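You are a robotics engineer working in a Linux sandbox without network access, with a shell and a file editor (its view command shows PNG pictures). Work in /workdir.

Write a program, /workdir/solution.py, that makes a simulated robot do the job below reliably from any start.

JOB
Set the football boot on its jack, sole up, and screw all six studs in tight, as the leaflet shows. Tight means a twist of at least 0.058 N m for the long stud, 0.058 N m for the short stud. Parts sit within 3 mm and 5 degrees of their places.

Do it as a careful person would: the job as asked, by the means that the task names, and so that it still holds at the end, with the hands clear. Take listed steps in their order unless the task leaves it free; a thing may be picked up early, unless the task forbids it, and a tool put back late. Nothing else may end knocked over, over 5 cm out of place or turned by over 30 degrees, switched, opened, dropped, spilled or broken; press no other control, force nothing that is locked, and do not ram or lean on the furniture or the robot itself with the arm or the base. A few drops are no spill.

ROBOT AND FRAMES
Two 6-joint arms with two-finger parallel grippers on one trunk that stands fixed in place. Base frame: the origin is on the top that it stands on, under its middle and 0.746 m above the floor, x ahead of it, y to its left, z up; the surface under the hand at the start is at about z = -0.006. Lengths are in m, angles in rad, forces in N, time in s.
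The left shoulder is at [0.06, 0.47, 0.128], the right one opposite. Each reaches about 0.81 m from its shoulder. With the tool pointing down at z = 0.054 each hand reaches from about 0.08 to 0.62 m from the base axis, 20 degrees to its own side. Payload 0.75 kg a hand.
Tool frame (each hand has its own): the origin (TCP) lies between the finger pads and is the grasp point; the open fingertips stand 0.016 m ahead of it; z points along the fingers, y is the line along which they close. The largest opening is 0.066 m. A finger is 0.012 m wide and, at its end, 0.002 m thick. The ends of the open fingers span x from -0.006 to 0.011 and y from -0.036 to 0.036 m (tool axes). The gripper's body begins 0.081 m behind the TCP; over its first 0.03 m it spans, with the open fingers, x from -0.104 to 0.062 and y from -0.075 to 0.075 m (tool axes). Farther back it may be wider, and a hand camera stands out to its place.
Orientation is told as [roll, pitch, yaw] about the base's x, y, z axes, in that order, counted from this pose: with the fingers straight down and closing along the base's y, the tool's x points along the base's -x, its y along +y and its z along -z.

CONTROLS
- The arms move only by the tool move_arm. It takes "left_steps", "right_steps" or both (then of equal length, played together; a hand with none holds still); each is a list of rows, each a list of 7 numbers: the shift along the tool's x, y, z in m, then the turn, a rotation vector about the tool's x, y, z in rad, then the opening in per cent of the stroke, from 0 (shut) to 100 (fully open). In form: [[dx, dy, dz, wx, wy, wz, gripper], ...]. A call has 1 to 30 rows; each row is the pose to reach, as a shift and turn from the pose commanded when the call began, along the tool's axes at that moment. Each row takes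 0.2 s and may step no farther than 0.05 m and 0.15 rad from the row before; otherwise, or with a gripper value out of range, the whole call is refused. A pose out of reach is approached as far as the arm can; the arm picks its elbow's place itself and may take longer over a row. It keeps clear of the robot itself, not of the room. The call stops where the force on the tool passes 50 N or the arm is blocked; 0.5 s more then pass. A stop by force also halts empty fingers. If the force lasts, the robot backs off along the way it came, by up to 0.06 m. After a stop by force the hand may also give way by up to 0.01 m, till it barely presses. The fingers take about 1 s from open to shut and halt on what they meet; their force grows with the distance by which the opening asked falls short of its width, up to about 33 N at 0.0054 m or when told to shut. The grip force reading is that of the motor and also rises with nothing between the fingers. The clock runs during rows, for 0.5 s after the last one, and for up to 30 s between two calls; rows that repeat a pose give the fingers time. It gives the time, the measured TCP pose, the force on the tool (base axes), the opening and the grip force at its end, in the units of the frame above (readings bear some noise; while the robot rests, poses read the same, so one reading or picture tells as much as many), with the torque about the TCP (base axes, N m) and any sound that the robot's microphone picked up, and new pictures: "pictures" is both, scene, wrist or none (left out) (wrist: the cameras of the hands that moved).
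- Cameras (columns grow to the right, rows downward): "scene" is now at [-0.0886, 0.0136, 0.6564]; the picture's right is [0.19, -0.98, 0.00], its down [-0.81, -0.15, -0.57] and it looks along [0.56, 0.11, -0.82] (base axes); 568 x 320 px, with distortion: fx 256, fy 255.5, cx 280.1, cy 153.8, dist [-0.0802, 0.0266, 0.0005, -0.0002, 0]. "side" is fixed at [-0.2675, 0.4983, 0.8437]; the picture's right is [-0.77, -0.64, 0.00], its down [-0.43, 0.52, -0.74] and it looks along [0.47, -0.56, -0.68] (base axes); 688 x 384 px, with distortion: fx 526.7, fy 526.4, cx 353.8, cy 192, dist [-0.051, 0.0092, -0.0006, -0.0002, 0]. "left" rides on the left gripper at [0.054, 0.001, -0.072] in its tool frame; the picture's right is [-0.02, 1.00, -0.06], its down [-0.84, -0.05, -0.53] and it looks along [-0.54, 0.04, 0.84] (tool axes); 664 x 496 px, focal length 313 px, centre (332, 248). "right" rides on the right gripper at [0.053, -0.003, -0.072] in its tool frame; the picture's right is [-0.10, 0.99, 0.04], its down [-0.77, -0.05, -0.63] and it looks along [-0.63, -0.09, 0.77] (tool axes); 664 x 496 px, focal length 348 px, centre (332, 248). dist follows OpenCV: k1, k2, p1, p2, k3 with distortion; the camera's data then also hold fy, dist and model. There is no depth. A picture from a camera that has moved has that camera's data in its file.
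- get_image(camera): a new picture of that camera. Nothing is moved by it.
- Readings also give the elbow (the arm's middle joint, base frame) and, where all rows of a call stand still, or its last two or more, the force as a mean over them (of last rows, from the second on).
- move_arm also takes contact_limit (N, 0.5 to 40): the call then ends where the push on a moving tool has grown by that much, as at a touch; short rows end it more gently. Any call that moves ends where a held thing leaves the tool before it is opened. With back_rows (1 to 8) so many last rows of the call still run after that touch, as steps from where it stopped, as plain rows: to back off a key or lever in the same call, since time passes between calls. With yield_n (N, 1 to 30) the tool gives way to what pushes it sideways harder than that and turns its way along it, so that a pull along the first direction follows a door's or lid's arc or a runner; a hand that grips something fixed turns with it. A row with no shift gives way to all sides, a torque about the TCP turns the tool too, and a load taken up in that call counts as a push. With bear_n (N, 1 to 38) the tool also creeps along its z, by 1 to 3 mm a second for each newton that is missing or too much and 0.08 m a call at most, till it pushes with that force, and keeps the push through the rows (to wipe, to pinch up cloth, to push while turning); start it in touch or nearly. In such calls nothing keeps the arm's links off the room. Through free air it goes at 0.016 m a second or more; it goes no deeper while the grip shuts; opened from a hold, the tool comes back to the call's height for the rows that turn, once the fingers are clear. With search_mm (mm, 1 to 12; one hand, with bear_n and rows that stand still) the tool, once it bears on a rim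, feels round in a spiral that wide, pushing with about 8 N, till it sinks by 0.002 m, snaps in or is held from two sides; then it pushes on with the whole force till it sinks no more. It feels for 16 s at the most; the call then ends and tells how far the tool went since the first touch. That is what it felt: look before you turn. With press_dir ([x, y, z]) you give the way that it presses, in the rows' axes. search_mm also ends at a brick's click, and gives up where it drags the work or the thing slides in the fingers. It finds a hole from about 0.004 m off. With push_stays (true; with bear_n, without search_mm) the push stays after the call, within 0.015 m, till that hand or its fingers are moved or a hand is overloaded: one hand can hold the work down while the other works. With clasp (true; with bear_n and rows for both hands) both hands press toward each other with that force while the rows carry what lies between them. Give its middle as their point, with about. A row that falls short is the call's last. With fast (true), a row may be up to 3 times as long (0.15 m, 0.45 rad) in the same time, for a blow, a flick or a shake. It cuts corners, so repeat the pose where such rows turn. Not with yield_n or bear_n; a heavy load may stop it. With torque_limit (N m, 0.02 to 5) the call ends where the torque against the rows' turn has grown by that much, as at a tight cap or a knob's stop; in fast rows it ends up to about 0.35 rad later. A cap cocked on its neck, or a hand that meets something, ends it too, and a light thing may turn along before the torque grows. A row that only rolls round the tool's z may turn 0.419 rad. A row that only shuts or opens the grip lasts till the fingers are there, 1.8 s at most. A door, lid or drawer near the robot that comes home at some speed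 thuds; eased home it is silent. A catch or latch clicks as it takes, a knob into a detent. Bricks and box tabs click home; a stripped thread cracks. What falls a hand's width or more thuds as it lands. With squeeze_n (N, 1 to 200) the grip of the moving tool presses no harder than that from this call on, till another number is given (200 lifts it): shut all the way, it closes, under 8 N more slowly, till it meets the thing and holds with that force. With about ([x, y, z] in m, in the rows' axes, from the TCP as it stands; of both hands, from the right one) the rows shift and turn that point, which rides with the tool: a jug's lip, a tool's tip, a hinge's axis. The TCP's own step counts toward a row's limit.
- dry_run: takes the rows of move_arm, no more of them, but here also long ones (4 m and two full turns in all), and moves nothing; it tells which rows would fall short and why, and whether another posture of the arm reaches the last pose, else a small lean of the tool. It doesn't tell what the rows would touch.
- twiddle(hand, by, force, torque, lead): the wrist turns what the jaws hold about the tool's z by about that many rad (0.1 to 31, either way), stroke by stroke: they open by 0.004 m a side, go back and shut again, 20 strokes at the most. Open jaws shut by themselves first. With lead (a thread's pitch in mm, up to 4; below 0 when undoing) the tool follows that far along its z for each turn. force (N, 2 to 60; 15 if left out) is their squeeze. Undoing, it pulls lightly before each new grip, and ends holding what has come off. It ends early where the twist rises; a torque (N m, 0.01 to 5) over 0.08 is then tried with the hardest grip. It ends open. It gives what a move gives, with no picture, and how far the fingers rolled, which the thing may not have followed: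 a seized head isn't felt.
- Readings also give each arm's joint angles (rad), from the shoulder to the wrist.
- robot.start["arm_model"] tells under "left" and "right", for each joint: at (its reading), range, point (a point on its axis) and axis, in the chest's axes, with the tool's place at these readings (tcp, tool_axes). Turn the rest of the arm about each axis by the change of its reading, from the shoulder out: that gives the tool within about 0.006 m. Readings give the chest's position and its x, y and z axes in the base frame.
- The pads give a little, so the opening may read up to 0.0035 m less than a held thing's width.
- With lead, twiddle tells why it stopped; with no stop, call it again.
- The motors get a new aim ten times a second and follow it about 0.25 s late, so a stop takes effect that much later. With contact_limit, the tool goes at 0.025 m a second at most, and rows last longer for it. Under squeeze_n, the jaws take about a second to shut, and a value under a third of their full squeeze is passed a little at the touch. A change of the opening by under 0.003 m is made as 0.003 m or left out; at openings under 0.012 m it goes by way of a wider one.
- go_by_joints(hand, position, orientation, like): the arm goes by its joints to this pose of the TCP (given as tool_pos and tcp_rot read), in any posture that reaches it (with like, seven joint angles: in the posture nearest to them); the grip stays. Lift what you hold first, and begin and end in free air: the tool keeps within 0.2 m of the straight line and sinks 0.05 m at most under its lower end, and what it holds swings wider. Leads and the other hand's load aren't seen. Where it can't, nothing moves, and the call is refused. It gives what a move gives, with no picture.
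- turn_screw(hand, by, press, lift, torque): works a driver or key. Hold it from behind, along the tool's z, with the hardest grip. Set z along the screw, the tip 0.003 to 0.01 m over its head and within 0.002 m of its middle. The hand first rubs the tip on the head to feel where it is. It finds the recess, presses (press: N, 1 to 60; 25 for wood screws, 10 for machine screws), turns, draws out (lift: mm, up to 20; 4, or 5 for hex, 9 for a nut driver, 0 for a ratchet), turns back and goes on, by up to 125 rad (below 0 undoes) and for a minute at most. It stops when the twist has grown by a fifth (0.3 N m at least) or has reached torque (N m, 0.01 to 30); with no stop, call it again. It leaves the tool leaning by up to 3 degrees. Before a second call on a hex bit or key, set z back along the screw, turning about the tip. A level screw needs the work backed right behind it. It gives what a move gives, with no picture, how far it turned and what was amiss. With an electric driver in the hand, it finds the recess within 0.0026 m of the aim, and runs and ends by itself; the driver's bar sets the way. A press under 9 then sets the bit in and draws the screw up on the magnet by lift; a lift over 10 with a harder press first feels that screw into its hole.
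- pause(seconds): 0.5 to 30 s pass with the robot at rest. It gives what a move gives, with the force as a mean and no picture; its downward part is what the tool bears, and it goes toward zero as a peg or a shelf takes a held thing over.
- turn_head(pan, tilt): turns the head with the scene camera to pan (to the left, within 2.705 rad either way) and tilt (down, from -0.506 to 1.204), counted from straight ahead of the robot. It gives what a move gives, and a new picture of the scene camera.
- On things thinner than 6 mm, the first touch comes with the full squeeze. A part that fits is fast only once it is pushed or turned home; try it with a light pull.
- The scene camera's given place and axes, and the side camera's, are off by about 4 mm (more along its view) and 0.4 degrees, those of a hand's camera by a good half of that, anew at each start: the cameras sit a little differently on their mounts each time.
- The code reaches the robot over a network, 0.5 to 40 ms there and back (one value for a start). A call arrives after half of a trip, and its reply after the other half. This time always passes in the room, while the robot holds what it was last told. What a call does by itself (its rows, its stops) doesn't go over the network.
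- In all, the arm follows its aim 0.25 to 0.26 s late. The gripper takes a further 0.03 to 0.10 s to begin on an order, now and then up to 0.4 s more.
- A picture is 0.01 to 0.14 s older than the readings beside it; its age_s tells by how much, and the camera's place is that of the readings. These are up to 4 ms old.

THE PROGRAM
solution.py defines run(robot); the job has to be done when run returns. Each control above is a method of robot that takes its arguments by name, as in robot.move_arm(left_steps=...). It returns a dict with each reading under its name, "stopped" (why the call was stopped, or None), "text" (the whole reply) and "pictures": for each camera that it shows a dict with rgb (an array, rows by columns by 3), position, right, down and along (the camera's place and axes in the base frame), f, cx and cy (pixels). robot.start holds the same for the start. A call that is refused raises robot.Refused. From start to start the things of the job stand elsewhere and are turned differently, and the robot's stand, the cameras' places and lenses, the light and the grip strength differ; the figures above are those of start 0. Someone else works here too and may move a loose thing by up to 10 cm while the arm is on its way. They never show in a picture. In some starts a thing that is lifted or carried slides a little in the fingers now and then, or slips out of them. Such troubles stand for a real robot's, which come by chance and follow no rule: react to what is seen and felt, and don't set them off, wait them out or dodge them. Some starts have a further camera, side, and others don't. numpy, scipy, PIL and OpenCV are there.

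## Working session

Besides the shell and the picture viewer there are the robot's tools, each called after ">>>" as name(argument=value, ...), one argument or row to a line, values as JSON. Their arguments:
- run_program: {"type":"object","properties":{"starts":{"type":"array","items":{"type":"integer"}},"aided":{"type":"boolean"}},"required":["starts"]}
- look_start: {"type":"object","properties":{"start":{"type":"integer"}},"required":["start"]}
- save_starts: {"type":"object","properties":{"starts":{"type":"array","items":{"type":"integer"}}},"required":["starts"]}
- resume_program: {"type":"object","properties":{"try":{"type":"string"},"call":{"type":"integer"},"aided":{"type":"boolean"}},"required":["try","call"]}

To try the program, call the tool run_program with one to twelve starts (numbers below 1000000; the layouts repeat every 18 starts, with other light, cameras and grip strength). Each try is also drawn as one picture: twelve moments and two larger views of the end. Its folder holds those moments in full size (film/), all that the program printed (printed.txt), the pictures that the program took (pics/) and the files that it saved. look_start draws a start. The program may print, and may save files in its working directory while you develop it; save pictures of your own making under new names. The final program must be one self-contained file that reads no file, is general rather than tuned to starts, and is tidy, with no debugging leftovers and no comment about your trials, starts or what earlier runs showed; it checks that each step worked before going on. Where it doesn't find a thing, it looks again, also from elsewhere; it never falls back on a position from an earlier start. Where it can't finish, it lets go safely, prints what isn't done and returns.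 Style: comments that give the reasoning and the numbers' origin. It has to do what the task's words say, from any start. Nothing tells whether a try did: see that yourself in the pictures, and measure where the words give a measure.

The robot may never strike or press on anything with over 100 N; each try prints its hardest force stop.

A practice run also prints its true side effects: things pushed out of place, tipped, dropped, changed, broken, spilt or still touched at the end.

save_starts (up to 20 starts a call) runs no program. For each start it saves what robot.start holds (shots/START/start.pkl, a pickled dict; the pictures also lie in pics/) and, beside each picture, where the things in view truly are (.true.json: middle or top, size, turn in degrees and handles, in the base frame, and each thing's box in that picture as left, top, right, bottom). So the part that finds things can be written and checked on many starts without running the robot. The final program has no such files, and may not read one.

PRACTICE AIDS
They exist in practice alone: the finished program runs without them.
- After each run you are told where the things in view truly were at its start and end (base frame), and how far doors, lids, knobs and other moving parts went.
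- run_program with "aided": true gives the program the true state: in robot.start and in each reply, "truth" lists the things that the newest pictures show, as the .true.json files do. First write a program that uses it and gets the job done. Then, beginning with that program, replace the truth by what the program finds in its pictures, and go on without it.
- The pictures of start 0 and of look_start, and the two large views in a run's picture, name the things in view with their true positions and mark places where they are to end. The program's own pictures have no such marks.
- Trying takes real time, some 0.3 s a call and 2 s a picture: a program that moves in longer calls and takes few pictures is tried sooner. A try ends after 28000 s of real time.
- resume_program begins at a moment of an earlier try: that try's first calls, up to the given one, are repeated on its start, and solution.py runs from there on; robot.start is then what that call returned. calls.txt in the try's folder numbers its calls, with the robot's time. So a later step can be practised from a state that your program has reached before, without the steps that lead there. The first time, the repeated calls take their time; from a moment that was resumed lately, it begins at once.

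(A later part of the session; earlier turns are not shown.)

```bash
cd /workdir && cat src/00_head.py src/10_geometry.py src/20_arm.py
```

```text
"""Set the football boot on its jack, sole up, and screw its six studs in tight."""

import functools
import itertools
import math

import cv2
import numpy as np
from scipy import ndimage
from scipy.linalg import block_diag
from scipy.optimize import least_squares
from scipy.spatial.transform import Rotation

MM = 0.001
UP = np.array([0.0, 0.0, 1.0])
LEVEL = np.eye(3)[:2]
RANDOM = np.random.default_rng(0)


class Trouble(Exception):
    """A step did not work; the message says which."""


# ---------------------------------------------------------------- geometry
# A pose is a 4 x 4 matrix that takes a thing's own frame into the base frame.

def unit(v):
    v = np.asarray(v, float)
    return v / np.maximum(np.linalg.norm(v, axis=-1, keepdims=True), 1e-12)


def length(v):
    return float(np.linalg.norm(v))


def rot_y(angle):
    c, s = math.cos(angle), math.sin(angle)
    return np.array([[c, 0, s], [0, 1, 0], [-s, 0, c]])


def rot_z(angle):
    c, s = math.cos(angle), math.sin(angle)
    return np.array([[c, -s, 0], [s, c, 0], [0, 0, 1]])


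def turn(vector):
    return Rotation.from_rotvec(vector).as_matrix()


def turn_of(matrix):
    return Rotation.from_matrix(matrix[:3, :3]).as_rotvec()


def pose(axes=np.eye(3), at=(0, 0, 0)):
    matrix = np.eye(4)
    matrix[:3, :3], matrix[:3, 3] = axes, at
    return matrix


def shift(by):
    return pose(at=by)


def raised(matrix, by):
    return shift(by * UP) @ matrix


def inverse(matrix):
    return pose(matrix[:3, :3].T, -matrix[:3, :3].T @ matrix[:3, 3])


def carry(matrix, points):
    """Points of a thing's own frame, in the frame that its pose is given in."""
    return np.asarray(points) @ matrix[:3, :3].T + matrix[:3, 3]


def axes_from(z, x):
    """Axes with this z, and with x as near to the given one as can be."""
    z = unit(z)
    y = unit(np.cross(z, x))
    return np.column_stack([np.cross(y, z), y, z])


def heading(vector):
    return math.atan2(vector[1], vector[0])


def angle_between(a, b):
    return math.acos(np.clip(unit(a) @ unit(b), -1, 1))


def between(a, b, part):
    axes = a[:3, :3] @ turn(part * turn_of(inverse(a) @ b))
    return pose(axes, a[:3, 3] + part * (b[:3, 3] - a[:3, 3]))


def straight(a, b, step, turn_step=0.12):
    """Poses on the straight way from a to b, a itself left out."""
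    way = inverse(a) @ b
    count = max(1, math.ceil(max(length(way[:3, 3]) / step, length(turn_of(way)) / turn_step)))
    return [between(a, b, k / count) for k in range(1, count + 1)]


def varied(matrix, changes):
    """One pose for each row of changes: a shift and a turn, in the pose's own axes."""
    steps = np.tile(np.eye(4), (len(changes), 1, 1))
    steps[:, :3, 3], steps[:, :3, :3] = changes[:, :3], turn(changes[:, 3:6])
    return matrix @ steps


def grid(*axes):
    return np.stack(np.meshgrid(*axes, indexing="ij"), -1)


def climb(score, start, spread, rounds=8, count=120):
    """Maximise a score of many rows of numbers at once, by sampling round the best ones."""
    best, spread = np.array(start, float), np.array(spread, float)
    middle, top = best, -np.inf
    for _ in range(rounds):
        trials = middle + spread * RANDOM.standard_normal((count, len(best)))
        trials[0], trials[1] = best, middle
        values = score(trials)
        elite = trials[np.argsort(-values)[:max(5, count // 12)]]
        best, middle, top = elite[0], elite.mean(0), values.max()
        spread = 0.35 * spread + 0.65 * elite.std(0)
    return best, float(top)


# -------------------------------------------------------------- kinematics
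# Links and ranges are those of robot.start["arm_model"]. The six angles are waist, shoulder,
# elbow, forearm roll, wrist bend and wrist roll, counted as the right arm counts them.

SHOULDER = {"left": np.array([0.06, 0.47, 0.128]), "right": np.array([0.06, -0.47, 0.128])}
UPPER_ARM, CRANK, FOREARM, HAND = 0.3059, 0.196, 0.3, 0.1998
# Inside the true ranges, and off the stretched elbow and wrist, where the arm is ill to steer.
LOWEST = np.array([-2.9, -1.6, 0.5, -2.85, 0.3, -2.85])
HIGHEST = np.array([2.9, 1.15, 3.0, 2.85, 2.08, 2.85])
OPEN = 0.066


def chain(side, q):
    """The elbow, the wrist and the tool's pose at these joint angles."""
    waist = rot_z(q[0])
    elbow = SHOULDER[side] + UPPER_ARM * (waist @ rot_y(q[1] + CRANK))[:, 2]
    forearm = waist @ rot_y(q[1] + q[2])
    wrist = elbow + FOREARM * forearm[:, 2]
    tool = forearm @ rot_z(q[3]) @ rot_y(q[4]) @ rot_z(q[5])
    return elbow, wrist, pose(tool, wrist + HAND * tool[:, 2])


def tool_pose(side, q):
    return chain(side, q)[2]


def joints_for(side, tool):
    """The joint angles for a tool pose, elbow up; out of reach, the elbow comes out straight."""
    wrist = tool[:3, 3] - HAND * tool[:3, 2] - SHOULDER[side]
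    cosine = (wrist @ wrist - UPPER_ARM ** 2 - FOREARM ** 2) / (2 * UPPER_ARM * FOREARM)
    bend = math.acos(min(1, max(-1, cosine)))
    lean = (math.atan2(math.hypot(wrist[0], wrist[1]), wrist[2])
            - math.atan2(FOREARM * math.sin(bend), UPPER_ARM + FOREARM * math.cos(bend)))
    rest = (rot_z(heading(wrist)) @ rot_y(lean + bend)).T @ tool[:3, :3]
    return np.array([heading(wrist), lean - CRANK, bend + CRANK, heading(rest[:, 2]),
                     math.acos(min(1, max(-1, rest[2, 2]))), math.atan2(rest[2, 1], -rest[2, 0])])


def in_range(q):
    return bool(np.all(q >= LOWEST) and np.all(q <= HIGHEST))


def awkwardness(q):
    """0 for an easy posture; grows by 1 for each joint that is at the end of its range."""
    room = np.minimum(q - LOWEST, HIGHEST - q)
    return float(np.sum(np.clip(1 - room / 0.5, 0, None) ** 2) + 0.05 * q[3] ** 2)


# --------------------------------------------------------------- obstacles

def box(frame, low, high, rounding=0.0):
    """A solid between two corners in a frame, its upright edges rounded by this radius."""
    low, high = np.array(low, float), np.array(high, float)
    return frame @ shift((low + high) / 2), (high - low) / 2, rounding


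def rod(a, b, radius):
    frame = pose(axes_from(np.subtract(b, a), [0.3, 1, 0.1]), a)
    return box(frame, [-radius, -radius, 0], [radius, radius, length(np.subtract(b, a))], radius)


class Solids:
    """Boxes, packed so that many points are tested against all of them at once."""

    def __init__(self, boxes):
        backs = np.array([inverse(frame) for frame, _, _ in boxes])
        self.axes, self.offsets = backs[:, :3, :3], backs[:, :3, 3:]
        self.halves = np.array([half for _, half, _ in boxes])[:, :, None]
        self.roundings = np.array([rounding for _, _, rounding in boxes])[:, None]

    def local(self, points):
        return self.axes @ np.reshape(points, (-1, 3)).T + self.offsets

    def distance(self, points):
        """From each point to the nearest solid; negative inside one."""
        x, y, z = (np.abs(self.local(points)) - self.halves).transpose(1, 0, 2)
        x, y = x + self.roundings, y + self.roundings
        flat = np.where((x > 0) & (y > 0), np.sqrt(x * x + y * y), np.maximum(x, y))
        flat -= self.roundings
        out = np.where((flat > 0) & (z > 0), np.sqrt(flat * flat + z * z), np.maximum(flat, z))
        return out.min(0)

    def hide(self, eye, points):
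        """Which points have a solid between them and the eye."""
        start = self.local(eye)
        way = self.local(points) - start + 1e-12
        first, second = (-self.halves - start) / way, (self.halves - start) / way
        enter, leave = np.minimum(first, second).max(1), np.maximum(first, second).min(1)
        return ((enter < leave) & (enter < 1) & (leave > 0)).any(0)


def finger_points(opening, sign):
    """Points on one finger in the tool frame: a wedge, as measured in pictures of the hand."""
    points = []
    for z in (16, 12, 8, 3, -3, -10, -18, -27, -37, -48, -60):
        low, high = -2 - 0.36 * (16 - z), 7.7 + 0.27 * (16 - z)
        outside = np.interp(z, [-60, -40, 0, 16], [29, 24, 7.8, 2.3])
        across = np.linspace(low, high, 3 + int((high - low) / 13))
        points += [(x, y, z) for x in across for y in (0.1 * min(16 - z, 40), outside)]
    return (np.array(points) * MM + [0, opening / 2, 0]) * [1, sign, 1]


def hand_balls(opening):
    """The hand as rows of x, y, z and radius in the tool frame."""
    fingers = np.vstack([finger_points(opening, 1), finger_points(opening, -1)])
    body = [(x, y, -98, 20) for x in (-18, 18) for y in (-60, -30, 0, 30, 60)]     # the rail
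    body += [(52, 0, -76, 11), (45, 0, -92, 13)]                                   # the camera
    body += [(x, y, z, 20) for x, z in ((-50, -112), (-70, -100), (-86, -104), (-86, -130), (-50, -140))
             for y in (-7, 7)]                                                     # the bracket
    body += [(0, 0, z, 40) for z in (-135, -165, -200)]                            # the motors
    # The farther from the tip, the coarser the points lie, so they get some thickness there.
    return np.vstack([np.column_stack([fingers, 0.06 * (0.016 - fingers[:, 2])]),
                      np.array(body) * MM])


def moved_balls(frame, balls):
    return np.column_stack([carry(frame, balls[:, :3]), balls[:, 3]])


def padded(balls, share):
    """The balls with room round them that grows with the distance from the fingertips."""
    room = share * np.linalg.norm(balls[:, :3] - [0.003, 0, 0.016], axis=1) - 0.02 * share
    return balls + np.outer(np.maximum(room, 0), [0, 0, 0, 1])


def cheapest(choices):
    """Of rows that begin with a cost, the rest of the best one; None if all are infinite."""
    best = min(choices, key=lambda choice: choice[0], default=[math.inf])
    return best[1:] if best[0] < math.inf else None


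# -------------------------------------------------------------------- arms

# How far each joint's command must lead it before it moves (rad), from slow to-and-fro steps.
FRICTION = np.array([3.5, 10.5, 6.5, 2.5, 1.5, 6.0]) * 0.001
NO_LOAD = np.zeros((0, 4))


class Arm:
    """One arm, steered by where its tool truly is.

    The joints read wrong by constant offsets, and the two long links bend a little with
    reach; `errors` holds these (6 + 2 numbers) and the camera's error on its bracket (6).
    A command must also lead the reading by the joint's sag and friction.
    """

    def __init__(self, robot, side, obstacles):
        self.robot, self.side, self.obstacles = robot, side, obstacles
        self.other = None         # the other arm
        self.errors = np.zeros(14)
        self.opening = OPEN
        self.held = None          # the pose of what is held, in the tool frame,
        self.load = NO_LOAD       # and balls round it
        self.margin = 0.03        # kept free on the way; less once the errors are known
        self.read(robot.start)
        self.forget_command()

    def read(self, reply):
        self.reply = reply
        axes = Rotation.from_euler("xyz", reply[self.side + "_tcp_rot"]).as_matrix()
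        self.as_read = pose(axes @ np.diag([-1, 1, -1]), reply[self.side + "_tool_pos"])
        self.q_read = joints_for(self.side, self.as_read)
        self.width = reply[self.side + "_width"]

    def forget_command(self):
        """The robot has moved its command by itself: count on from where the arm is."""
        self.command, self.sag = self.q_read.copy(), np.zeros(6)

    @staticmethod
    def joint_error(q, errors):
        outer = FOREARM * math.sin(q[1] + q[2])
        reach = UPPER_ARM * math.sin(q[1] + CRANK) + outer
        return errors[:6] + [0, errors[6] * (reach - 0.4), errors[7] * (outer - 0.28), 0, 0, 0]

    @property
    def q(self):
        return self.q_read + self.joint_error(self.q_read, self.errors)

    @property
    def tool(self):
        return tool_pose(self.side, self.q)

    def send(self, commands, **options):
        """Play joint commands as rows; gives the reason if the robot stopped them."""
        for first in range(0, len(commands), 30):
            part = commands[first:first + 30]
            back = inverse(tool_pose(self.side, self.command))
            ways = [back @ tool_pose(self.side, q) for q in part]
            grip = min(100.0, 100 * self.opening / OPEN)
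            rows = [[*map(float, way[:3, 3]), *map(float, turn_of(way)), grip] for way in ways]
            self.read(self.robot.move_arm(**{self.side + "_steps": rows}, **options))
            self.other.read(self.reply)     # it sags when it is handed a load
            self.command = part[-1]
            if self.reply["stopped"] or "bear_n" in options:
                self.forget_command()
                return self.reply["stopped"]
        return None

    def follow(self, path, free=True, **options):
        """Go through these true joint angles. In free air, the lag that is left tells the sag."""
        before = last = self.q_read
        lead = np.clip(self.command - self.q_read - self.sag, -FRICTION, FRICTION)
        commands = []
        for q in path:
            wanted = q - self.joint_error(q - self.errors[:6], self.errors)
            # Steps of 3 mrad and more take up all the friction; smaller ones only a share.
            lead = np.clip(lead + (wanted - last) * FRICTION / 0.0015, -FRICTION, FRICTION)
            commands.append(wanted + self.sag + lead)
            last = wanted
        stopped = self.send(commands + commands[-1:], **options)
        if free and not stopped:
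            lead, moved = self.command - self.q_read - self.sag, self.q_read - before
            expected = np.where(np.abs(moved) > 0.002, self.command - last - self.sag,
                                np.clip(lead, -FRICTION, FRICTION))
            self.sag += 0.8 * (lead - expected)
        return stopped

    def line(self, goal, step=0.015, **options):
        path = [joints_for(self.side, tool) for tool in straight(self.tool, goal, step)]
        if np.abs(np.diff([self.q] + path, axis=0)).max() > 0.5:
            raise Trouble(f"the {self.side} arm cannot go straight from here")
        stopped = self.follow(path, **options)
        if stopped:
            raise Trouble(f"the {self.side} arm was {stopped}")

    def settle(self, goal, point=(0, 0, 0), within=1.0 * MM, along=1.5 * MM, tries=5):
        """Bring a point of the tool frame to where the goal pose has it; gives the miss.

        The wrist has far less friction than shoulder and elbow, so it alone makes the last
        corrections across the tool, at the price of a fraction of a degree.
        """
        target, sag = carry(goal, point), self.sag.copy()
        for _ in range(tries):
            # Lag that no sag explains means touch: asking for more would only press harder.
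            self.sag = np.clip(self.sag, sag - 0.01, sag + 0.01)
            tool = self.tool
            miss = tool[:3, :3].T @ (target - carry(tool, point))
            if abs(miss[2]) > along or length(turn_of(inverse(tool) @ goal)) > 0.03:
                self.line(goal)
            elif length(miss[:2]) > within:
                self.swing(miss, point)
            else:
                break
        return target - carry(self.tool, point)

    def swing(self, by, point, **options):
        """Move a point across the tool (tool axes) by turning the hand about the wrist."""
        swing = turn(np.array([-by[1], by[0], 0]) / (HAND + point[2]))
        goal = self.tool @ pose(swing, -HAND * UP) @ shift(HAND * UP)
        return self.follow([joints_for(self.side, goal)], **options)

    def roll(self, by):
        """Turn the last joint alone; such rows may be 0.419 rad long."""
        parts = np.linspace(0, by, math.ceil(abs(by) / 0.41) + 1)[1:]
        return self.send([self.command + part * np.eye(6)[5] for part in parts])

    def twist(self):
        """The torque against a forward roll as read, the joint's own friction included."""
        return float(-self.as_read[:3, 2] @ self.reply[self.side + "_wrist_torque"])

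    def grip(self, opening, squeeze=200):
        """Work the fingers; gives their width. Their jolt frees the joints, so the push that
        friction was holding back is eased first."""
        lead = np.clip(self.command - self.q_read - self.sag, -FRICTION, FRICTION)
        self.opening = opening
        if opening:
            self.held, self.load = None, NO_LOAD
        self.send([self.q_read + self.sag + 0.3 * lead] * 2, squeeze_n=squeeze)
        return self.width

    def hold(self, held, balls):
        self.held, self.load = held, moved_balls(held, balls)

    def placing(self, frame):
        """The tool pose that brings what is held to this pose."""
        return frame @ inverse(self.held)

    def effort(self, tools, solids, balls):
        """How awkward these tool poses are; infinite if one is out of reach or touches."""
        joints = [joints_for(self.side, tool) for tool in tools]
        if all(in_range(q) for q in joints) and all(
                self.clearance(q, solids, balls) > 0 for q in joints):
            return max(map(awkwardness, joints))
        return math.inf

    def clearance(self, q, solids, balls):
        """The least gap between the solids and this arm with these balls on its tool."""
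        elbow, wrist, tool = chain(self.side, q)
        links = np.vstack([np.linspace(elbow, wrist, 7), (elbow + SHOULDER[self.side]) / 2])
        gaps = solids.distance(np.vstack([carry(tool, balls[:, :3]), links]))
        return float(np.min(gaps - np.r_[balls[:, 3], [0.045] * len(links)]))

    def surroundings(self):
        return Solids(self.obstacles(self)), np.vstack([hand_balls(self.opening), self.load])

    def solids(self, q):
        """This arm and its load as an obstacle to the other."""
        elbow, wrist, tool = chain(self.side, q)
        half, load = self.width / 2, self.load[:, :3]
        return [rod(SHOULDER[self.side], elbow, 0.05), rod(elbow, wrist, 0.045),
                box(tool, load.min(0, initial=0), load.max(0, initial=0)),
                box(tool, [-0.04, -0.04, -0.24], [0.04, 0.04, -0.08], 0.02),
                box(tool, [-0.106, -0.03, -0.16], [0.065, 0.03, -0.06]),
                box(tool, [-0.036, -0.077, -0.12], [0.036, 0.077, -0.06]),
                box(tool, [-0.024, -half - 0.03, -0.06], [0.033, half + 0.03, -0.02]),
                box(tool, [-0.012, -half - 0.015, -0.02], [0.021, half + 0.015, 0.016])]

    def route(self, goal):
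        """Joint-space corners of a clear way to the goal, or None."""
        solids, balls = self.surroundings()
        start = self.q
        ends = [(q, self.clearance(q, solids, balls) - MM) for q in (start, goal)]

        def clear(q):
            # Next to an end that is itself tight, the way need only open out gradually.
            needed = min(self.margin, *(gap + 0.03 * np.abs(q - end).max() for end, gap in ends))
            return self.clearance(q, solids, balls) >= needed

        def open_way(a, b):
            count = math.ceil(span(a, b) / 0.015) + 1
            return all(clear(a + (b - a) * part)
                       for part in RANDOM.permutation(np.linspace(0, 1, count)))

        def span(a, b):
            # About the farthest that any part of the arm goes: each joint's lever, in m.
            return float(np.abs(b - a) @ [0.5, 0.5, 0.4, 0.2, 0.2, 0.11])

        if open_way(start, goal):
            return [start, goal]
        trees = [[[start]], [[goal]]]
        for attempt in range(600):
            own, other = trees[attempt % 2], trees[1 - attempt % 2]
            wide = min(1.0, 0.15 + attempt / 200)
            q = start + (goal - start) * RANDOM.uniform(-0.1, 1.1)
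            q += wide * RANDOM.standard_normal(6) * [0.5, 0.3, 0.4, 0.7, 0.5, 0.9]
            q[1:3] -= RANDOM.uniform(0, 0.25, 2)        # there is more room higher up
            q = np.clip(q, LOWEST, HIGHEST)
            branch = min(own, key=lambda path: span(path[-1], q))
            if not (clear(q) and open_way(branch[-1], q)):
                continue
            own.append(branch + [q])
            for facing in sorted(other, key=lambda path: span(path[-1], q))[:3]:
                if open_way(q, facing[-1]):
                    corners = own[-1] + facing[::-1]
                    return corners[::-1] if attempt % 2 else corners
        return None

    def travel(self, goal, pace=1.0):
        """Go to a tool pose by a clear way."""
        q = joints_for(self.side, goal)
        corners = self.route(q) if length(tool_pose(self.side, q) - goal) < MM else None
        if corners is None:
            raise Trouble(f"the {self.side} arm finds no clear way")
        path = []
        for a, b in zip(corners, corners[1:]):
            fine = np.linspace(a, b, 201)
            tools = np.array([tool_pose(self.side, q) for q in fine])
            # Rows needed for each fine step, with room under the limits of 0.05 m and 0.15 rad.
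            steps = np.diff(tools, axis=0)
            rows = np.maximum(np.linalg.norm(steps[:, :3, 3], axis=1) / 0.034,
                              np.linalg.norm(steps[:, :3, :3], axis=(1, 2)) / 2 ** 0.5 / 0.115)
            rows = np.r_[0, np.cumsum(np.maximum(rows, np.abs(b - a).max() / 200 / 0.25))] / pace
            marks = np.linspace(0, rows[-1], math.ceil(rows[-1]) + 1)
            marks = np.r_[0.3 * marks[1:2], marks[1:]]      # a short first row takes up friction
            path += [a + (b - a) * part for part in np.interp(marks, rows, np.linspace(0, 1, 201))]
        stopped = self.follow(path) if path else None
        if stopped:
            raise Trouble(f"the {self.side} arm was {stopped}")

    def park(self):
        """Out to its own side, where it hides nothing and is in nobody's way."""
        place = SHOULDER[self.side] + [0.24, 0, 0.14]
        if length(self.tool[:3, 3] - place) > 0.04:
            self.travel(pose(np.diag([-1.0, 1, -1]), place))
```

```bash
cd /workdir && cat src/30_view.py src/40_bench.py
```

```text
# ---------------------------------------------------------------- pictures

def sample(image, pixels):
    """The image between its pixels, 0 outside it. A pixel's middle lies at + 0.5."""
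    flat = np.clip(pixels, -9, 9999).astype(np.float32).reshape(-1, 2) - 0.5
    count = len(flat)
    flat = np.pad(flat, ((0, 512 - count % 512), (0, 0))).reshape(-1, 512, 2)
    values = cv2.remap(image, flat, None, cv2.INTER_LINEAR)
    return values.reshape(-1, *image.shape[2:])[:count].reshape(pixels.shape[:-1] + image.shape[2:])


def blur(image, sigma):
    return cv2.GaussianBlur(image.astype(np.float32), (0, 0), sigma)


def is_blue(rgb):
    red, green, blue = np.moveaxis(rgb.astype(np.float32), -1, 0)
    return (blue > 1.55 * red + 10) & (blue > 1.22 * green + 5)


class View:
    """A picture with its camera. A hand camera's place follows the arm's known errors."""

    def __init__(self, picture, arm=None):
        self.rgb, self.arm = np.ascontiguousarray(picture["rgb"], np.uint8), arm
        self.focal = np.array([picture["f"], picture.get("fy", picture["f"])])
        self.centre = np.array([picture["cx"], picture["cy"]])
        self.radial = picture.get("dist", (0, 0))[:2]       # the other terms are under 0.2 px
        axes = axes_from(picture["along"], picture["right"])
        self.camera = pose(axes, picture["position"])
        self.edge_maps = {}
        self.free = np.ones(self.rgb.shape[:2], np.uint8)   # 0 where the fingers are
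        if arm:
            self.q_read, self.width = arm.q_read, arm.width
            self.bracket = inverse(arm.as_read) @ self.camera
            self.place(arm.errors)
            self.mask_fingers()

    def place(self, errors):
        self.tool = tool_pose(self.arm.side, self.q_read + Arm.joint_error(self.q_read, errors))
        self.mount = self.bracket @ pose(cv2.Rodrigues(errors[11:14])[0], errors[8:11])
        self.camera = self.tool @ self.mount

    def mask_fingers(self):
        self.free[:] = 1
        for sign in (1, -1):
            pixels = self.project(carry(self.tool, finger_points(self.width, sign)))
            hull = cv2.convexHull(np.clip(pixels, -3000, 3000).astype(np.int32))
            cv2.fillConvexPoly(self.free, hull, 0)
        self.free = cv2.erode(self.free, np.ones((7, 7), np.uint8), borderValue=0)

    @property
    def eye(self):
        return self.camera[:3, 3]

    def project(self, points):
        local = (np.asarray(points) - self.eye) @ self.camera[:3, :3]
        flat = local[..., :2] / np.maximum(local[..., 2:], 1e-3)
        if self.radial[0]:
            square = np.minimum(np.sum(flat ** 2, -1, keepdims=True), 3)
            flat = flat * (1 + self.radial[0] * square + self.radial[1] * square ** 2)
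        return self.centre + self.focal * flat

    def ray(self, pixels):
        flat = bent = (np.asarray(pixels) - self.centre) / self.focal
        for _ in range(5):
            square = np.sum(flat ** 2, -1, keepdims=True)
            flat = bent / (1 + self.radial[0] * square + self.radial[1] * square ** 2)
        return unit(np.concatenate([flat, np.ones_like(square)], -1)) @ self.camera[:3, :3].T

    def on_level(self, pixels, height):
        ray = self.ray(pixels)
        return self.eye + ray * (height - self.eye[2]) / np.minimum(ray[..., 2:], -1e-3)

    def pixels_per_m(self, point):
        return self.focal[0] / max((point - self.eye) @ self.camera[:3, 2], 0.01)

    def sees(self, points, solids=None):
        points = np.asarray(points)
        seen = sample(self.free, self.project(points)) > 0
        seen &= (points - self.eye) @ self.camera[:3, 2] > 0.02
        return seen & ~solids.hide(self.eye, points).reshape(seen.shape) if solids else seen

    def colours(self, points):
        return sample(self.rgb, self.project(points))

    def edge_map(self, sigma):
        """Colour edges as vectors at twice their normal's angle, 0 to 1 long.

        Each is measured against the strongest edge close by, so a faint outline counts
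        nearly as much as a glint, and grain (some 2 grey levels a pixel) hardly at all.
        """
        if sigma not in self.edge_maps:
            smooth = blur(16 * np.sqrt(self.rgb.astype(np.float32)), sigma)
            dx, dy = (cv2.Scharr(smooth, -1, *way) / 32 for way in ((1, 0), (0, 1)))
            xx, yy, xy = (dx * dx).sum(2), (dy * dy).sum(2), (dx * dy).sum(2)
            size = np.sqrt(xx + yy) + 1e-6
            near = cv2.dilate(size, np.ones((2 * round(2 * sigma) + 1,) * 2, np.uint8))
            weight = 1 / (size * (near + 3.5 / sigma))
            self.edge_maps[sigma] = np.dstack([(xx - yy) * weight, 2 * xy * weight])
        return self.edge_maps[sigma]

    def edge_match(self, poses, points, ways, sigma):
        """For each pose and model edge point, -1 to 1: how well an edge runs along it there."""
        axes, at = poses[:, :3, :3].transpose(0, 2, 1), poses[:, None, :3, 3]
        pixels = self.project(points @ axes + at)
        way = unit(self.project((points + 0.2 * MM * ways) @ axes + at) - pixels)
        found = sample(self.edge_map(sigma), pixels)
        return (found[..., 0] * (way[..., 1] ** 2 - way[..., 0] ** 2)
                - found[..., 1] * 2 * way[..., 0] * way[..., 1])

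    def spots(self, darkness, radii, least):
        """The middles of round spots in an image of darkness, the plainest first."""
        layers = []
        for radius in radii:
            smooth = blur(darkness, radius * 0.7)
            xx, yy, xy = (cv2.Sobel(smooth, -1, *way) / 4 for way in ((2, 0), (0, 2), (1, 1)))
            # The smaller curvature: large on a spot, but not along a line or an edge.
            layers.append((-(xx + yy) / 2 - np.hypot((xx - yy) / 2, xy)) * radius ** 2)
        strength = np.max(layers, 0) * self.free
        peak = (strength == cv2.dilate(strength, np.ones((9, 9), np.uint8))) & (strength > least)
        rows, columns = np.nonzero(peak)
        order = np.argsort(-strength[rows, columns])[:60]
        return np.column_stack([columns, rows])[order] + 0.5


def outline(corners, spacing, closed=True):
    """Evenly spaced points along a line through these corners, and its direction at each."""
    corners = np.array(corners, float)
    if closed:
        corners = np.vstack([corners, corners[:1]])
    sides = np.diff(corners, axis=0)
    ends = np.r_[0, np.cumsum(np.linalg.norm(sides, axis=1))]
    count = max(2, round(ends[-1] / spacing))
    marks = (np.arange(count) + 0.5) * ends[-1] / count
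    side = np.searchsorted(ends, marks) - 1
    ways = unit(sides[side])
    return corners[side] + ways * (marks - ends[side])[:, None], ways


def ring(radius, height=0.0, corners=36, phase=0.0):
    angles = phase + np.arange(corners) * 2 * math.pi / corners
    return np.column_stack([radius * np.cos(angles), radius * np.sin(angles),
                            np.full(corners, height)])


def joined(outlines):
    return tuple(np.vstack(part) for part in zip(*outlines))


def find_shape(view, frame, edges, reach):
    """The pixel of a small shape's origin, sought this many pixels round its expected place.

    Gives the pixel and how well the shape fits there (0 to 1).
    """
    points, ways = edges
    across = view.camera[:3, :2].T / view.pixels_per_m(frame[:3, 3])

    def score(offsets, sigma=0.8):
        poses = np.tile(frame, (len(offsets), 1, 1))
        poses[:, :3, 3] += offsets @ across
        return view.edge_match(poses, points, ways, sigma).mean(1)

    steps = np.arange(-reach, reach + 0.1, 1.0)
    offsets = grid(steps, steps).reshape(-1, 2)
    best, fit = climb(score, offsets[np.argmax(score(offsets))], [0.5, 0.5], 4, 40)
    return view.project(frame[:3, 3] + best @ across), fit


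def match_pattern(view, points, spots, reach, within):
    """Pair known points with spots, allowing for a camera that points off by `reach` rad.

    Two pairs fix a shift, turn and small zoom of the picture; the one that brings most points
    to `within` pixels of a spot wins. Gives {index of the point: pixel}.
    """
    as_complex = np.array([1, 1j])
    expected, found = view.project(points) @ as_complex, spots @ as_complex
    near = [np.nonzero(np.abs(found - pixel) < reach * view.focal[0])[0] for pixel in expected]
    best, pairs = 0, {}
    for i, j in itertools.combinations(range(len(points)), 2):
        for a, b in itertools.product(near[i], near[j]):
            zoom = (found[b] - found[a]) / (expected[j] - expected[i])
            if abs(zoom - 1) > 1.3 * reach:
                continue
            gaps = np.abs((found[a] + zoom * (expected - expected[i]))[:, None] - found)
            value = (np.clip(1.5 - 0.5 * gaps.min(1) / within, 0, None) @ (gaps.min(1) < within)
                     - abs(found[a] - expected[i]) / view.focal[0])
            if value > best:
                best = value
                pairs = {k: spots[row.argmin()] for k, row in enumerate(gaps) if row.min() < within}
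    return pairs


def crossing(views, points):
    """Where the lines of sight to these points, one in each view, come nearest together."""
    across = [np.eye(3) - np.outer(*[unit(point - view.eye)] * 2)
              for view, point in zip(views, points)]
    return np.linalg.solve(sum(across), sum(part @ point for part, point in zip(across, points)))


# ------------------------------------------------------------ jack and rack
# Sizes are in mm, measured in calibrated pictures of a set whose rack holes are 49 mm apart.
# Jack, rack, boot and studs share one scale, which is found with the calibration.
# The jack's frame: on the table under the middle of its plate, x toward the toe cradle.

PLATE, RACK = (93, 53, 9.8), (42, 73.5, 15.7)       # half length, half width, height
BOLTS = np.array([(x, y, 12.5) for x in (-78.3, 78.3) for y in (-39.2, 39.2)])
RACK_HOLES = np.array([(x, y, RACK[2]) for x in (-24.5, 24.5) for y in (-49, 0, 49)])
PIN = np.array([-45.5, 0.0, 48.3])                  # the pin's tip
SEAT = 31.0                                         # height of the shoulder under the pin
# The leaflet, in m: an A3 sheet that leans back from its lower edge.
SHEET = np.array([(0, -0.21, 0), (0, 0.21, 0), (0.134, 0.21, 0.265), (0.134, -0.21, 0.265)])


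def flat_poses(rows, height):
    """Level poses from rows of x, y and heading."""
    zero = np.zeros(len(rows))
    return varied(np.eye(4), np.column_stack([rows[:, :2], zero + height, zero, zero, rows[:, 2]]))


def mean_under(view, image, poses, points):
    places = points @ poses[:, :3, :3].transpose(0, 2, 1) + poses[:, None, :3, 3]
    return sample(image.astype(np.float32), view.project(places)).mean(1)


def rim(size, wider):
    x, y = size[0] + wider, size[1] + wider
    return outline([(x, y, size[2]), (-x, y, size[2]), (-x, -y, size[2]), (x, -y, size[2])],
                   10)[0] * MM


def warmth(rgb, table):
    """0 on the table, about 1 on wood and 2 on orange, whatever the colour cast."""
    return np.log((rgb + 8.0) / (table + 8.0)) @ [2, -1, -1]


def woodiness(view):
    return np.clip(warmth(view.rgb, table_colour(view)) / 0.7, 0, 1)


def table_colour(view):
    places = grid(np.arange(0.08, 0.42, 0.01), np.arange(-0.35, 0.35, 0.01), [0]).reshape(-1, 3)
    seen = view.sees(places)
    return np.median(view.colours(places[seen]) if seen.any() else view.rgb[0], 0)


def fingertip_edges(opening):
    """The outline of both fingertips as the hand's own camera sees it."""
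    lines = [((-7.1, 1.5, 2), (-2, 0, 16)), ((-2, 0, 16), (7.7, 0, 16)),
             ((7.7, 2.3, 16), (11.3, 7.05, 2))]
    return joined(outline((np.array(line) * MM + [0, opening / 2, 0]) * [1, sign, 1], MM, False)
                  for line in lines for sign in (1, -1))


def fingertip_offset(view):
    """How far the camera truly sits from its given place, told by the open fingertips."""
    edges, tool = fingertip_edges(view.width), view.camera @ inverse(view.bracket)

    def score(offsets, sigma=0.7):
        poses = varied(tool, np.column_stack([offsets, 0 * offsets]))
        return view.edge_match(poses, *edges, sigma).mean(1)

    offsets = grid(*[np.arange(-8, 8.1) * MM] * 3).reshape(-1, 3)
    best, _ = climb(lambda rows: score(rows, 1.5), offsets[np.argmax(score(offsets, 2.5))], [MM] * 3)
    return -climb(score, best, [0.3 * MM] * 3)[0]


class Bench:
    """Where jack, rack and leaflet stand; and the arms' errors, which are solved with them."""

    # What each unknown may be expected to be off by: an arm's errors, then `numbers`.
    ARM_SPREAD = np.array([0.03, 0.015, 0.02, 0.06, 0.06, 0.08, 0.005, 0.005]
                          + [0.00025] * 3 + [0.005] * 3)
    SPREAD = np.array([0.012, 0.012, 0.006, 0.03, 0.04, 0.012, 0.003, 0.01])

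    def __init__(self, arms):
        self.arms = arms
        self.numbers = self.guess = None    # jack x, y, z, heading; scale; rack x, y, heading
        self.leaflet = None
        self.sightings = {}                 # view: {landmark's index: pixel}
        self.camera_offsets = {arm: [] for arm in arms}

    @staticmethod
    def frames(numbers):
        jack = pose(rot_z(numbers[3]), numbers[:3])
        return jack, jack @ pose(rot_z(numbers[7]), [numbers[5], numbers[6], 0])

    jack = property(lambda self: self.frames(self.numbers)[0])
    rack = property(lambda self: self.frames(self.numbers)[1])
    table = property(lambda self: self.numbers[2])
    mm = property(lambda self: self.numbers[4] * MM)    # one of the model's mm, in m

    def landmarks(self, numbers):
        """The six rack holes, then the four bolts."""
        jack, rack = self.frames(numbers)
        mm = numbers[4] * MM
        return np.vstack([carry(rack, RACK_HOLES * mm), carry(jack, BOLTS * mm)])

    def ground(self, points):
        """The height of what lies under these points: table, plate or rack."""
        height = np.full(np.shape(points)[:-1], self.table)
        for frame, size in ((self.jack, PLATE), (self.rack, RACK)):
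            local = np.abs(carry(inverse(frame), points)[..., :2]) / self.mm
            height = np.where((local < size[:2]).all(-1), self.table + size[2] * self.mm, height)
        return height

    def sheet(self):
        """The leaflet and its stand; and a wall that may be right behind, square to the jack."""
        wall = pose(self.jack[:3, :3], self.leaflet[:3, 3])
        sheet = self.leaflet @ pose(axes_from(SHEET[3] - SHEET[0], [1, 0, 0]))
        return [box(sheet, [-0.006, -0.218, 0], [0.03, 0.218, 0.305]),
                box(self.leaflet, [0.05, -0.218, 0], [0.2, 0.218, 0.1]),
                box(self.leaflet, [0.1, -0.218, 0], [0.2, 0.218, 0.21]),
                box(wall, [-2, 0.2, -1], [2, 1, 2])]

    def solids(self):
        base = np.eye(4)
        # The trunk with its leaning mast, and the arms' feet.
        solids = [box(base, [-0.06, -0.06, 0], [0.06, 0.06, 0.1], 0.06),
                  rod([0, 0, 0.05], [-0.15, 0, 0.45], 0.04)]
        for shoulder in SHOULDER.values():
            solids += [box(shift(shoulder), [-0.22, -0.115, -0.14], [0.125, 0.115, -0.105]),
                       box(shift(shoulder), [-0.09, -0.09, -0.14], [0.09, 0.09, 0.04], 0.09)]
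        if self.numbers is None:
            return solids + [box(base, [-1, -1, -1], [1, 1, 0.02]),
                             box(base, [0.05, -0.35, 0], [0.8, 0.4, 0.12])]
        solids.append(box(base, [-1, -1, -1], [1, 1, self.table]))
        if self.leaflet is not None:
            solids += self.sheet()
        jack, mm = self.jack, self.mm
        parts = [(jack, (-PLATE[0], -PLATE[1], -9), PLATE, 14),
                 (self.rack, (-RACK[0], -RACK[1], -9), RACK, 6),
                 (jack, (50, -17, 0), (63, 6, 64), 0),          # the cradle's post,
                 (jack, (52, -50, 62), (64, 40, 71), 0),        # its bar
                 (jack, (52, -50, 62), (64, -43, 101), 0),      # and its cheeks
                 (jack, (52, 33, 62), (64, 40, 101), 0)]
        cone = jack @ shift(PIN * [1, 1, 0] * mm)
        parts += [(cone, (-radius, -radius, 0), (radius, radius, top), radius)
                  for radius, top in ((20, 15), (17, 22), (14, SEAT), (4, PIN[2]))]
        return solids + [box(frame, np.array(low) * mm, np.array(high) * mm, rounding * mm)
                         for frame, low, high, rounding in parts]

    def find_roughly(self, view):
        """Jack and rack in the head's picture: a dark slab with a wooden one beside it."""
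        table = table_colour(view)
        wood = woodiness(view)
        dark = np.clip(2 * np.log((table[1] + 8) / (view.rgb[..., 1] + 8.0)), -0.5, 1)
        dark *= (1 - wood) * ~is_blue(view.rgb)

        def slab(image, size, rows, width):
            poses = flat_poses(rows, -0.005)
            return (mean_under(view, image, poses, rim(size, -width))
                    - mean_under(view, image, poses, rim(size, width)))

        rows = grid(np.arange(0.08, 0.56, 0.015), np.arange(-0.45, 0.45, 0.015),
                    np.arange(0, math.pi, 0.2)).reshape(-1, 3)
        rack, rack_fit = climb(lambda rows: slab(wood, RACK, rows, 3) + slab(wood, RACK, rows, 7),
                               rows[np.argmax(slab(wood, RACK, rows, 14))], [0.007, 0.007, 0.1], 12)
        rows = np.array([(*(rack[:2] - apart * rot_z(way)[:2, 0]), way)
                         for way in (rack[2], rack[2] - math.pi)
                         for apart in np.arange(0.14, 0.3, 0.005)])
        jack, jack_fit = climb(lambda rows: slab(dark, PLATE, rows, 4) + slab(dark, PLATE, rows, 8),
                               rows[np.argmax(slab(dark, PLATE, rows, 10))], [0.004, 0.004, 0.02])
        if rack_fit < 0.7 or jack_fit < 0.2:
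            return False
        self.guess = np.array([*jack[:2], -0.005, jack[2], 0.98, length((rack - jack)[:2]), 0, 0])
        self.numbers = self.guess.copy()
        return True

    def find_leaflet(self, view):
        """The leaflet in the head's picture: far more red light than the green table gives."""
        white = np.clip(np.log((view.rgb[..., 0] + 8.0) / (table_colour(view)[0] + 8)) / 0.45, 0, 1)
        edge = outline(SHEET, 0.025)[0]
        outward = unit(edge - SHEET.mean(0))

        def score(rows, width):
            poses = flat_poses(rows, self.table)
            return (mean_under(view, white, poses, edge - width * outward)
                    - mean_under(view, white, poses, edge + width * outward))

        rows = grid(np.arange(0.24, 0.7, 0.02), np.arange(-0.4, 0.4, 0.02),
                    np.arange(-0.9, 0.9, 0.1)).reshape(-1, 3)
        starts = rows[np.argsort(-score(rows, 0.02))[:4]]
        best, fit = max((climb(lambda rows: score(rows, 0.004) + score(rows, 0.01), start,
                               [0.012, 0.012, 0.05], 10) for start in starts), key=lambda r: r[1])
        if fit > 0.6:
            self.leaflet = flat_poses(best[None], self.table)[0]
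        return fit > 0.6

    def note_holes(self, view, reach):
        """Pick the rack's holes out of a picture whose camera may point well off."""
        holes = self.landmarks(self.numbers)[:6]
        radius = 2.5 * MM * view.pixels_per_m(holes.mean(0))
        wood = blur(woodiness(view), 3 * radius)
        spots = view.spots(-np.log(view.rgb[..., 0] + 20.0), radius * np.array([0.6, 0.9, 1.3]),
                           np.where(wood > 0.6, 0.08, np.inf))
        pairs = match_pattern(view, holes, spots, reach, 3 + 25 * reach)
        # The pattern, slid on by one hole, would still match four.
        if len(pairs) >= 5:
            self.sightings[view] = pairs
            self.camera_offsets[view.arm].append(fingertip_offset(view))
        return len(pairs) >= 5

    def note_landmarks(self, view, reach, solids):
        """Find each landmark exactly, within this many pixels of where it is expected."""
        view.place(view.arm.errors)
        shapes = [ring(2.55)] * 6 + [ring(5.3, corners=6, phase=math.pi / 2)] * 4
        places = self.landmarks(self.numbers)
        found = {}
        for index, (place, shape) in enumerate(zip(places, shapes)):
            if view.sees(place + ring(5, 0.5, 6) * MM, solids).all():
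                pixel, fit = find_shape(view, pose(self.jack[:3, :3], place),
                                        outline(shape * self.mm, 0.7 * MM), reach)
                if fit > (0.36 if reach > 2 else 0.25):
                    found[index] = pixel
        self.sightings[view] = found

    def misses(self, view, errors, places):
        view.place(errors)
        seen = self.sightings[view]
        # A bolt's shiny head is found less exactly than a hole.
        weights = np.where(np.array(list(seen)) < 6, 1, 0.5)[:, None]
        return (weights * (view.project(places[list(seen)]) - list(seen.values()))).ravel()

    def solve(self, rounds=4):
        """Adjust the arms' errors and the bench to all sightings; gives the median miss in px."""
        spread = np.r_[np.tile(self.ARM_SPREAD, 2), self.SPREAD]
        prior = np.r_[np.zeros(28), self.guess]
        for k, arm in enumerate(self.arms):
            if self.camera_offsets[arm]:
                prior[14 * k + 8:14 * k + 11] = np.median(self.camera_offsets[arm], 0)
        x = np.r_[self.arms[0].errors, self.arms[1].errors, self.numbers]
        # The fingertips fix where the camera is as seen from them, 0.1 m along its view, so
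        # a turn of the camera has to come with the matching shift.
        mixing = np.eye(36)
        for k in (0, 14):
            mixing[k + 8:k + 11, k + 11:k + 14] = np.cross(np.eye(3), [-0.05, 0, 0.085]).T
        weighted = mixing / spread[:, None]
        for count in range(rounds):
            normal, slope, all_misses = weighted.T @ weighted, weighted.T @ weighted @ (x - prior), []
            places = self.landmarks(x[28:])
            nudged = [self.landmarks(x[28:] + 1e-5 * step) for step in np.eye(8)]
            for view in filter(self.sightings.get, self.sightings):
                own = 14 * self.arms.index(view.arm) + np.arange(14)
                columns = [self.misses(view, x[own] + 1e-5 * step, places) for step in np.eye(14)]
                columns += [self.misses(view, x[own], others) for others in nudged]
                miss = self.misses(view, x[own], places)
                jacobian, used = (np.array(columns) - miss).T / 1e-5, np.r_[own, 28:36]
                # Good sightings agree to 0.3 px; wild ones lose their weight round by round.
                weights = 1 / 0.3 ** 2 / (1 + (miss / max(0.7, 20 / 5 ** count)) ** 2)
                normal[np.ix_(used, used)] += jacobian.T @ (weights[:, None] * jacobian)
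                slope[used] += jacobian.T @ (weights * miss)
                all_misses += list(np.abs(miss))
            x = x - np.linalg.solve(normal, slope)
        self.arms[0].errors, self.arms[1].errors, self.numbers = x[:14], x[14:28], x[28:]
        for view in self.sightings:
            view.place(view.arm.errors)
        return float(np.median(all_misses)) if all_misses else math.inf
```

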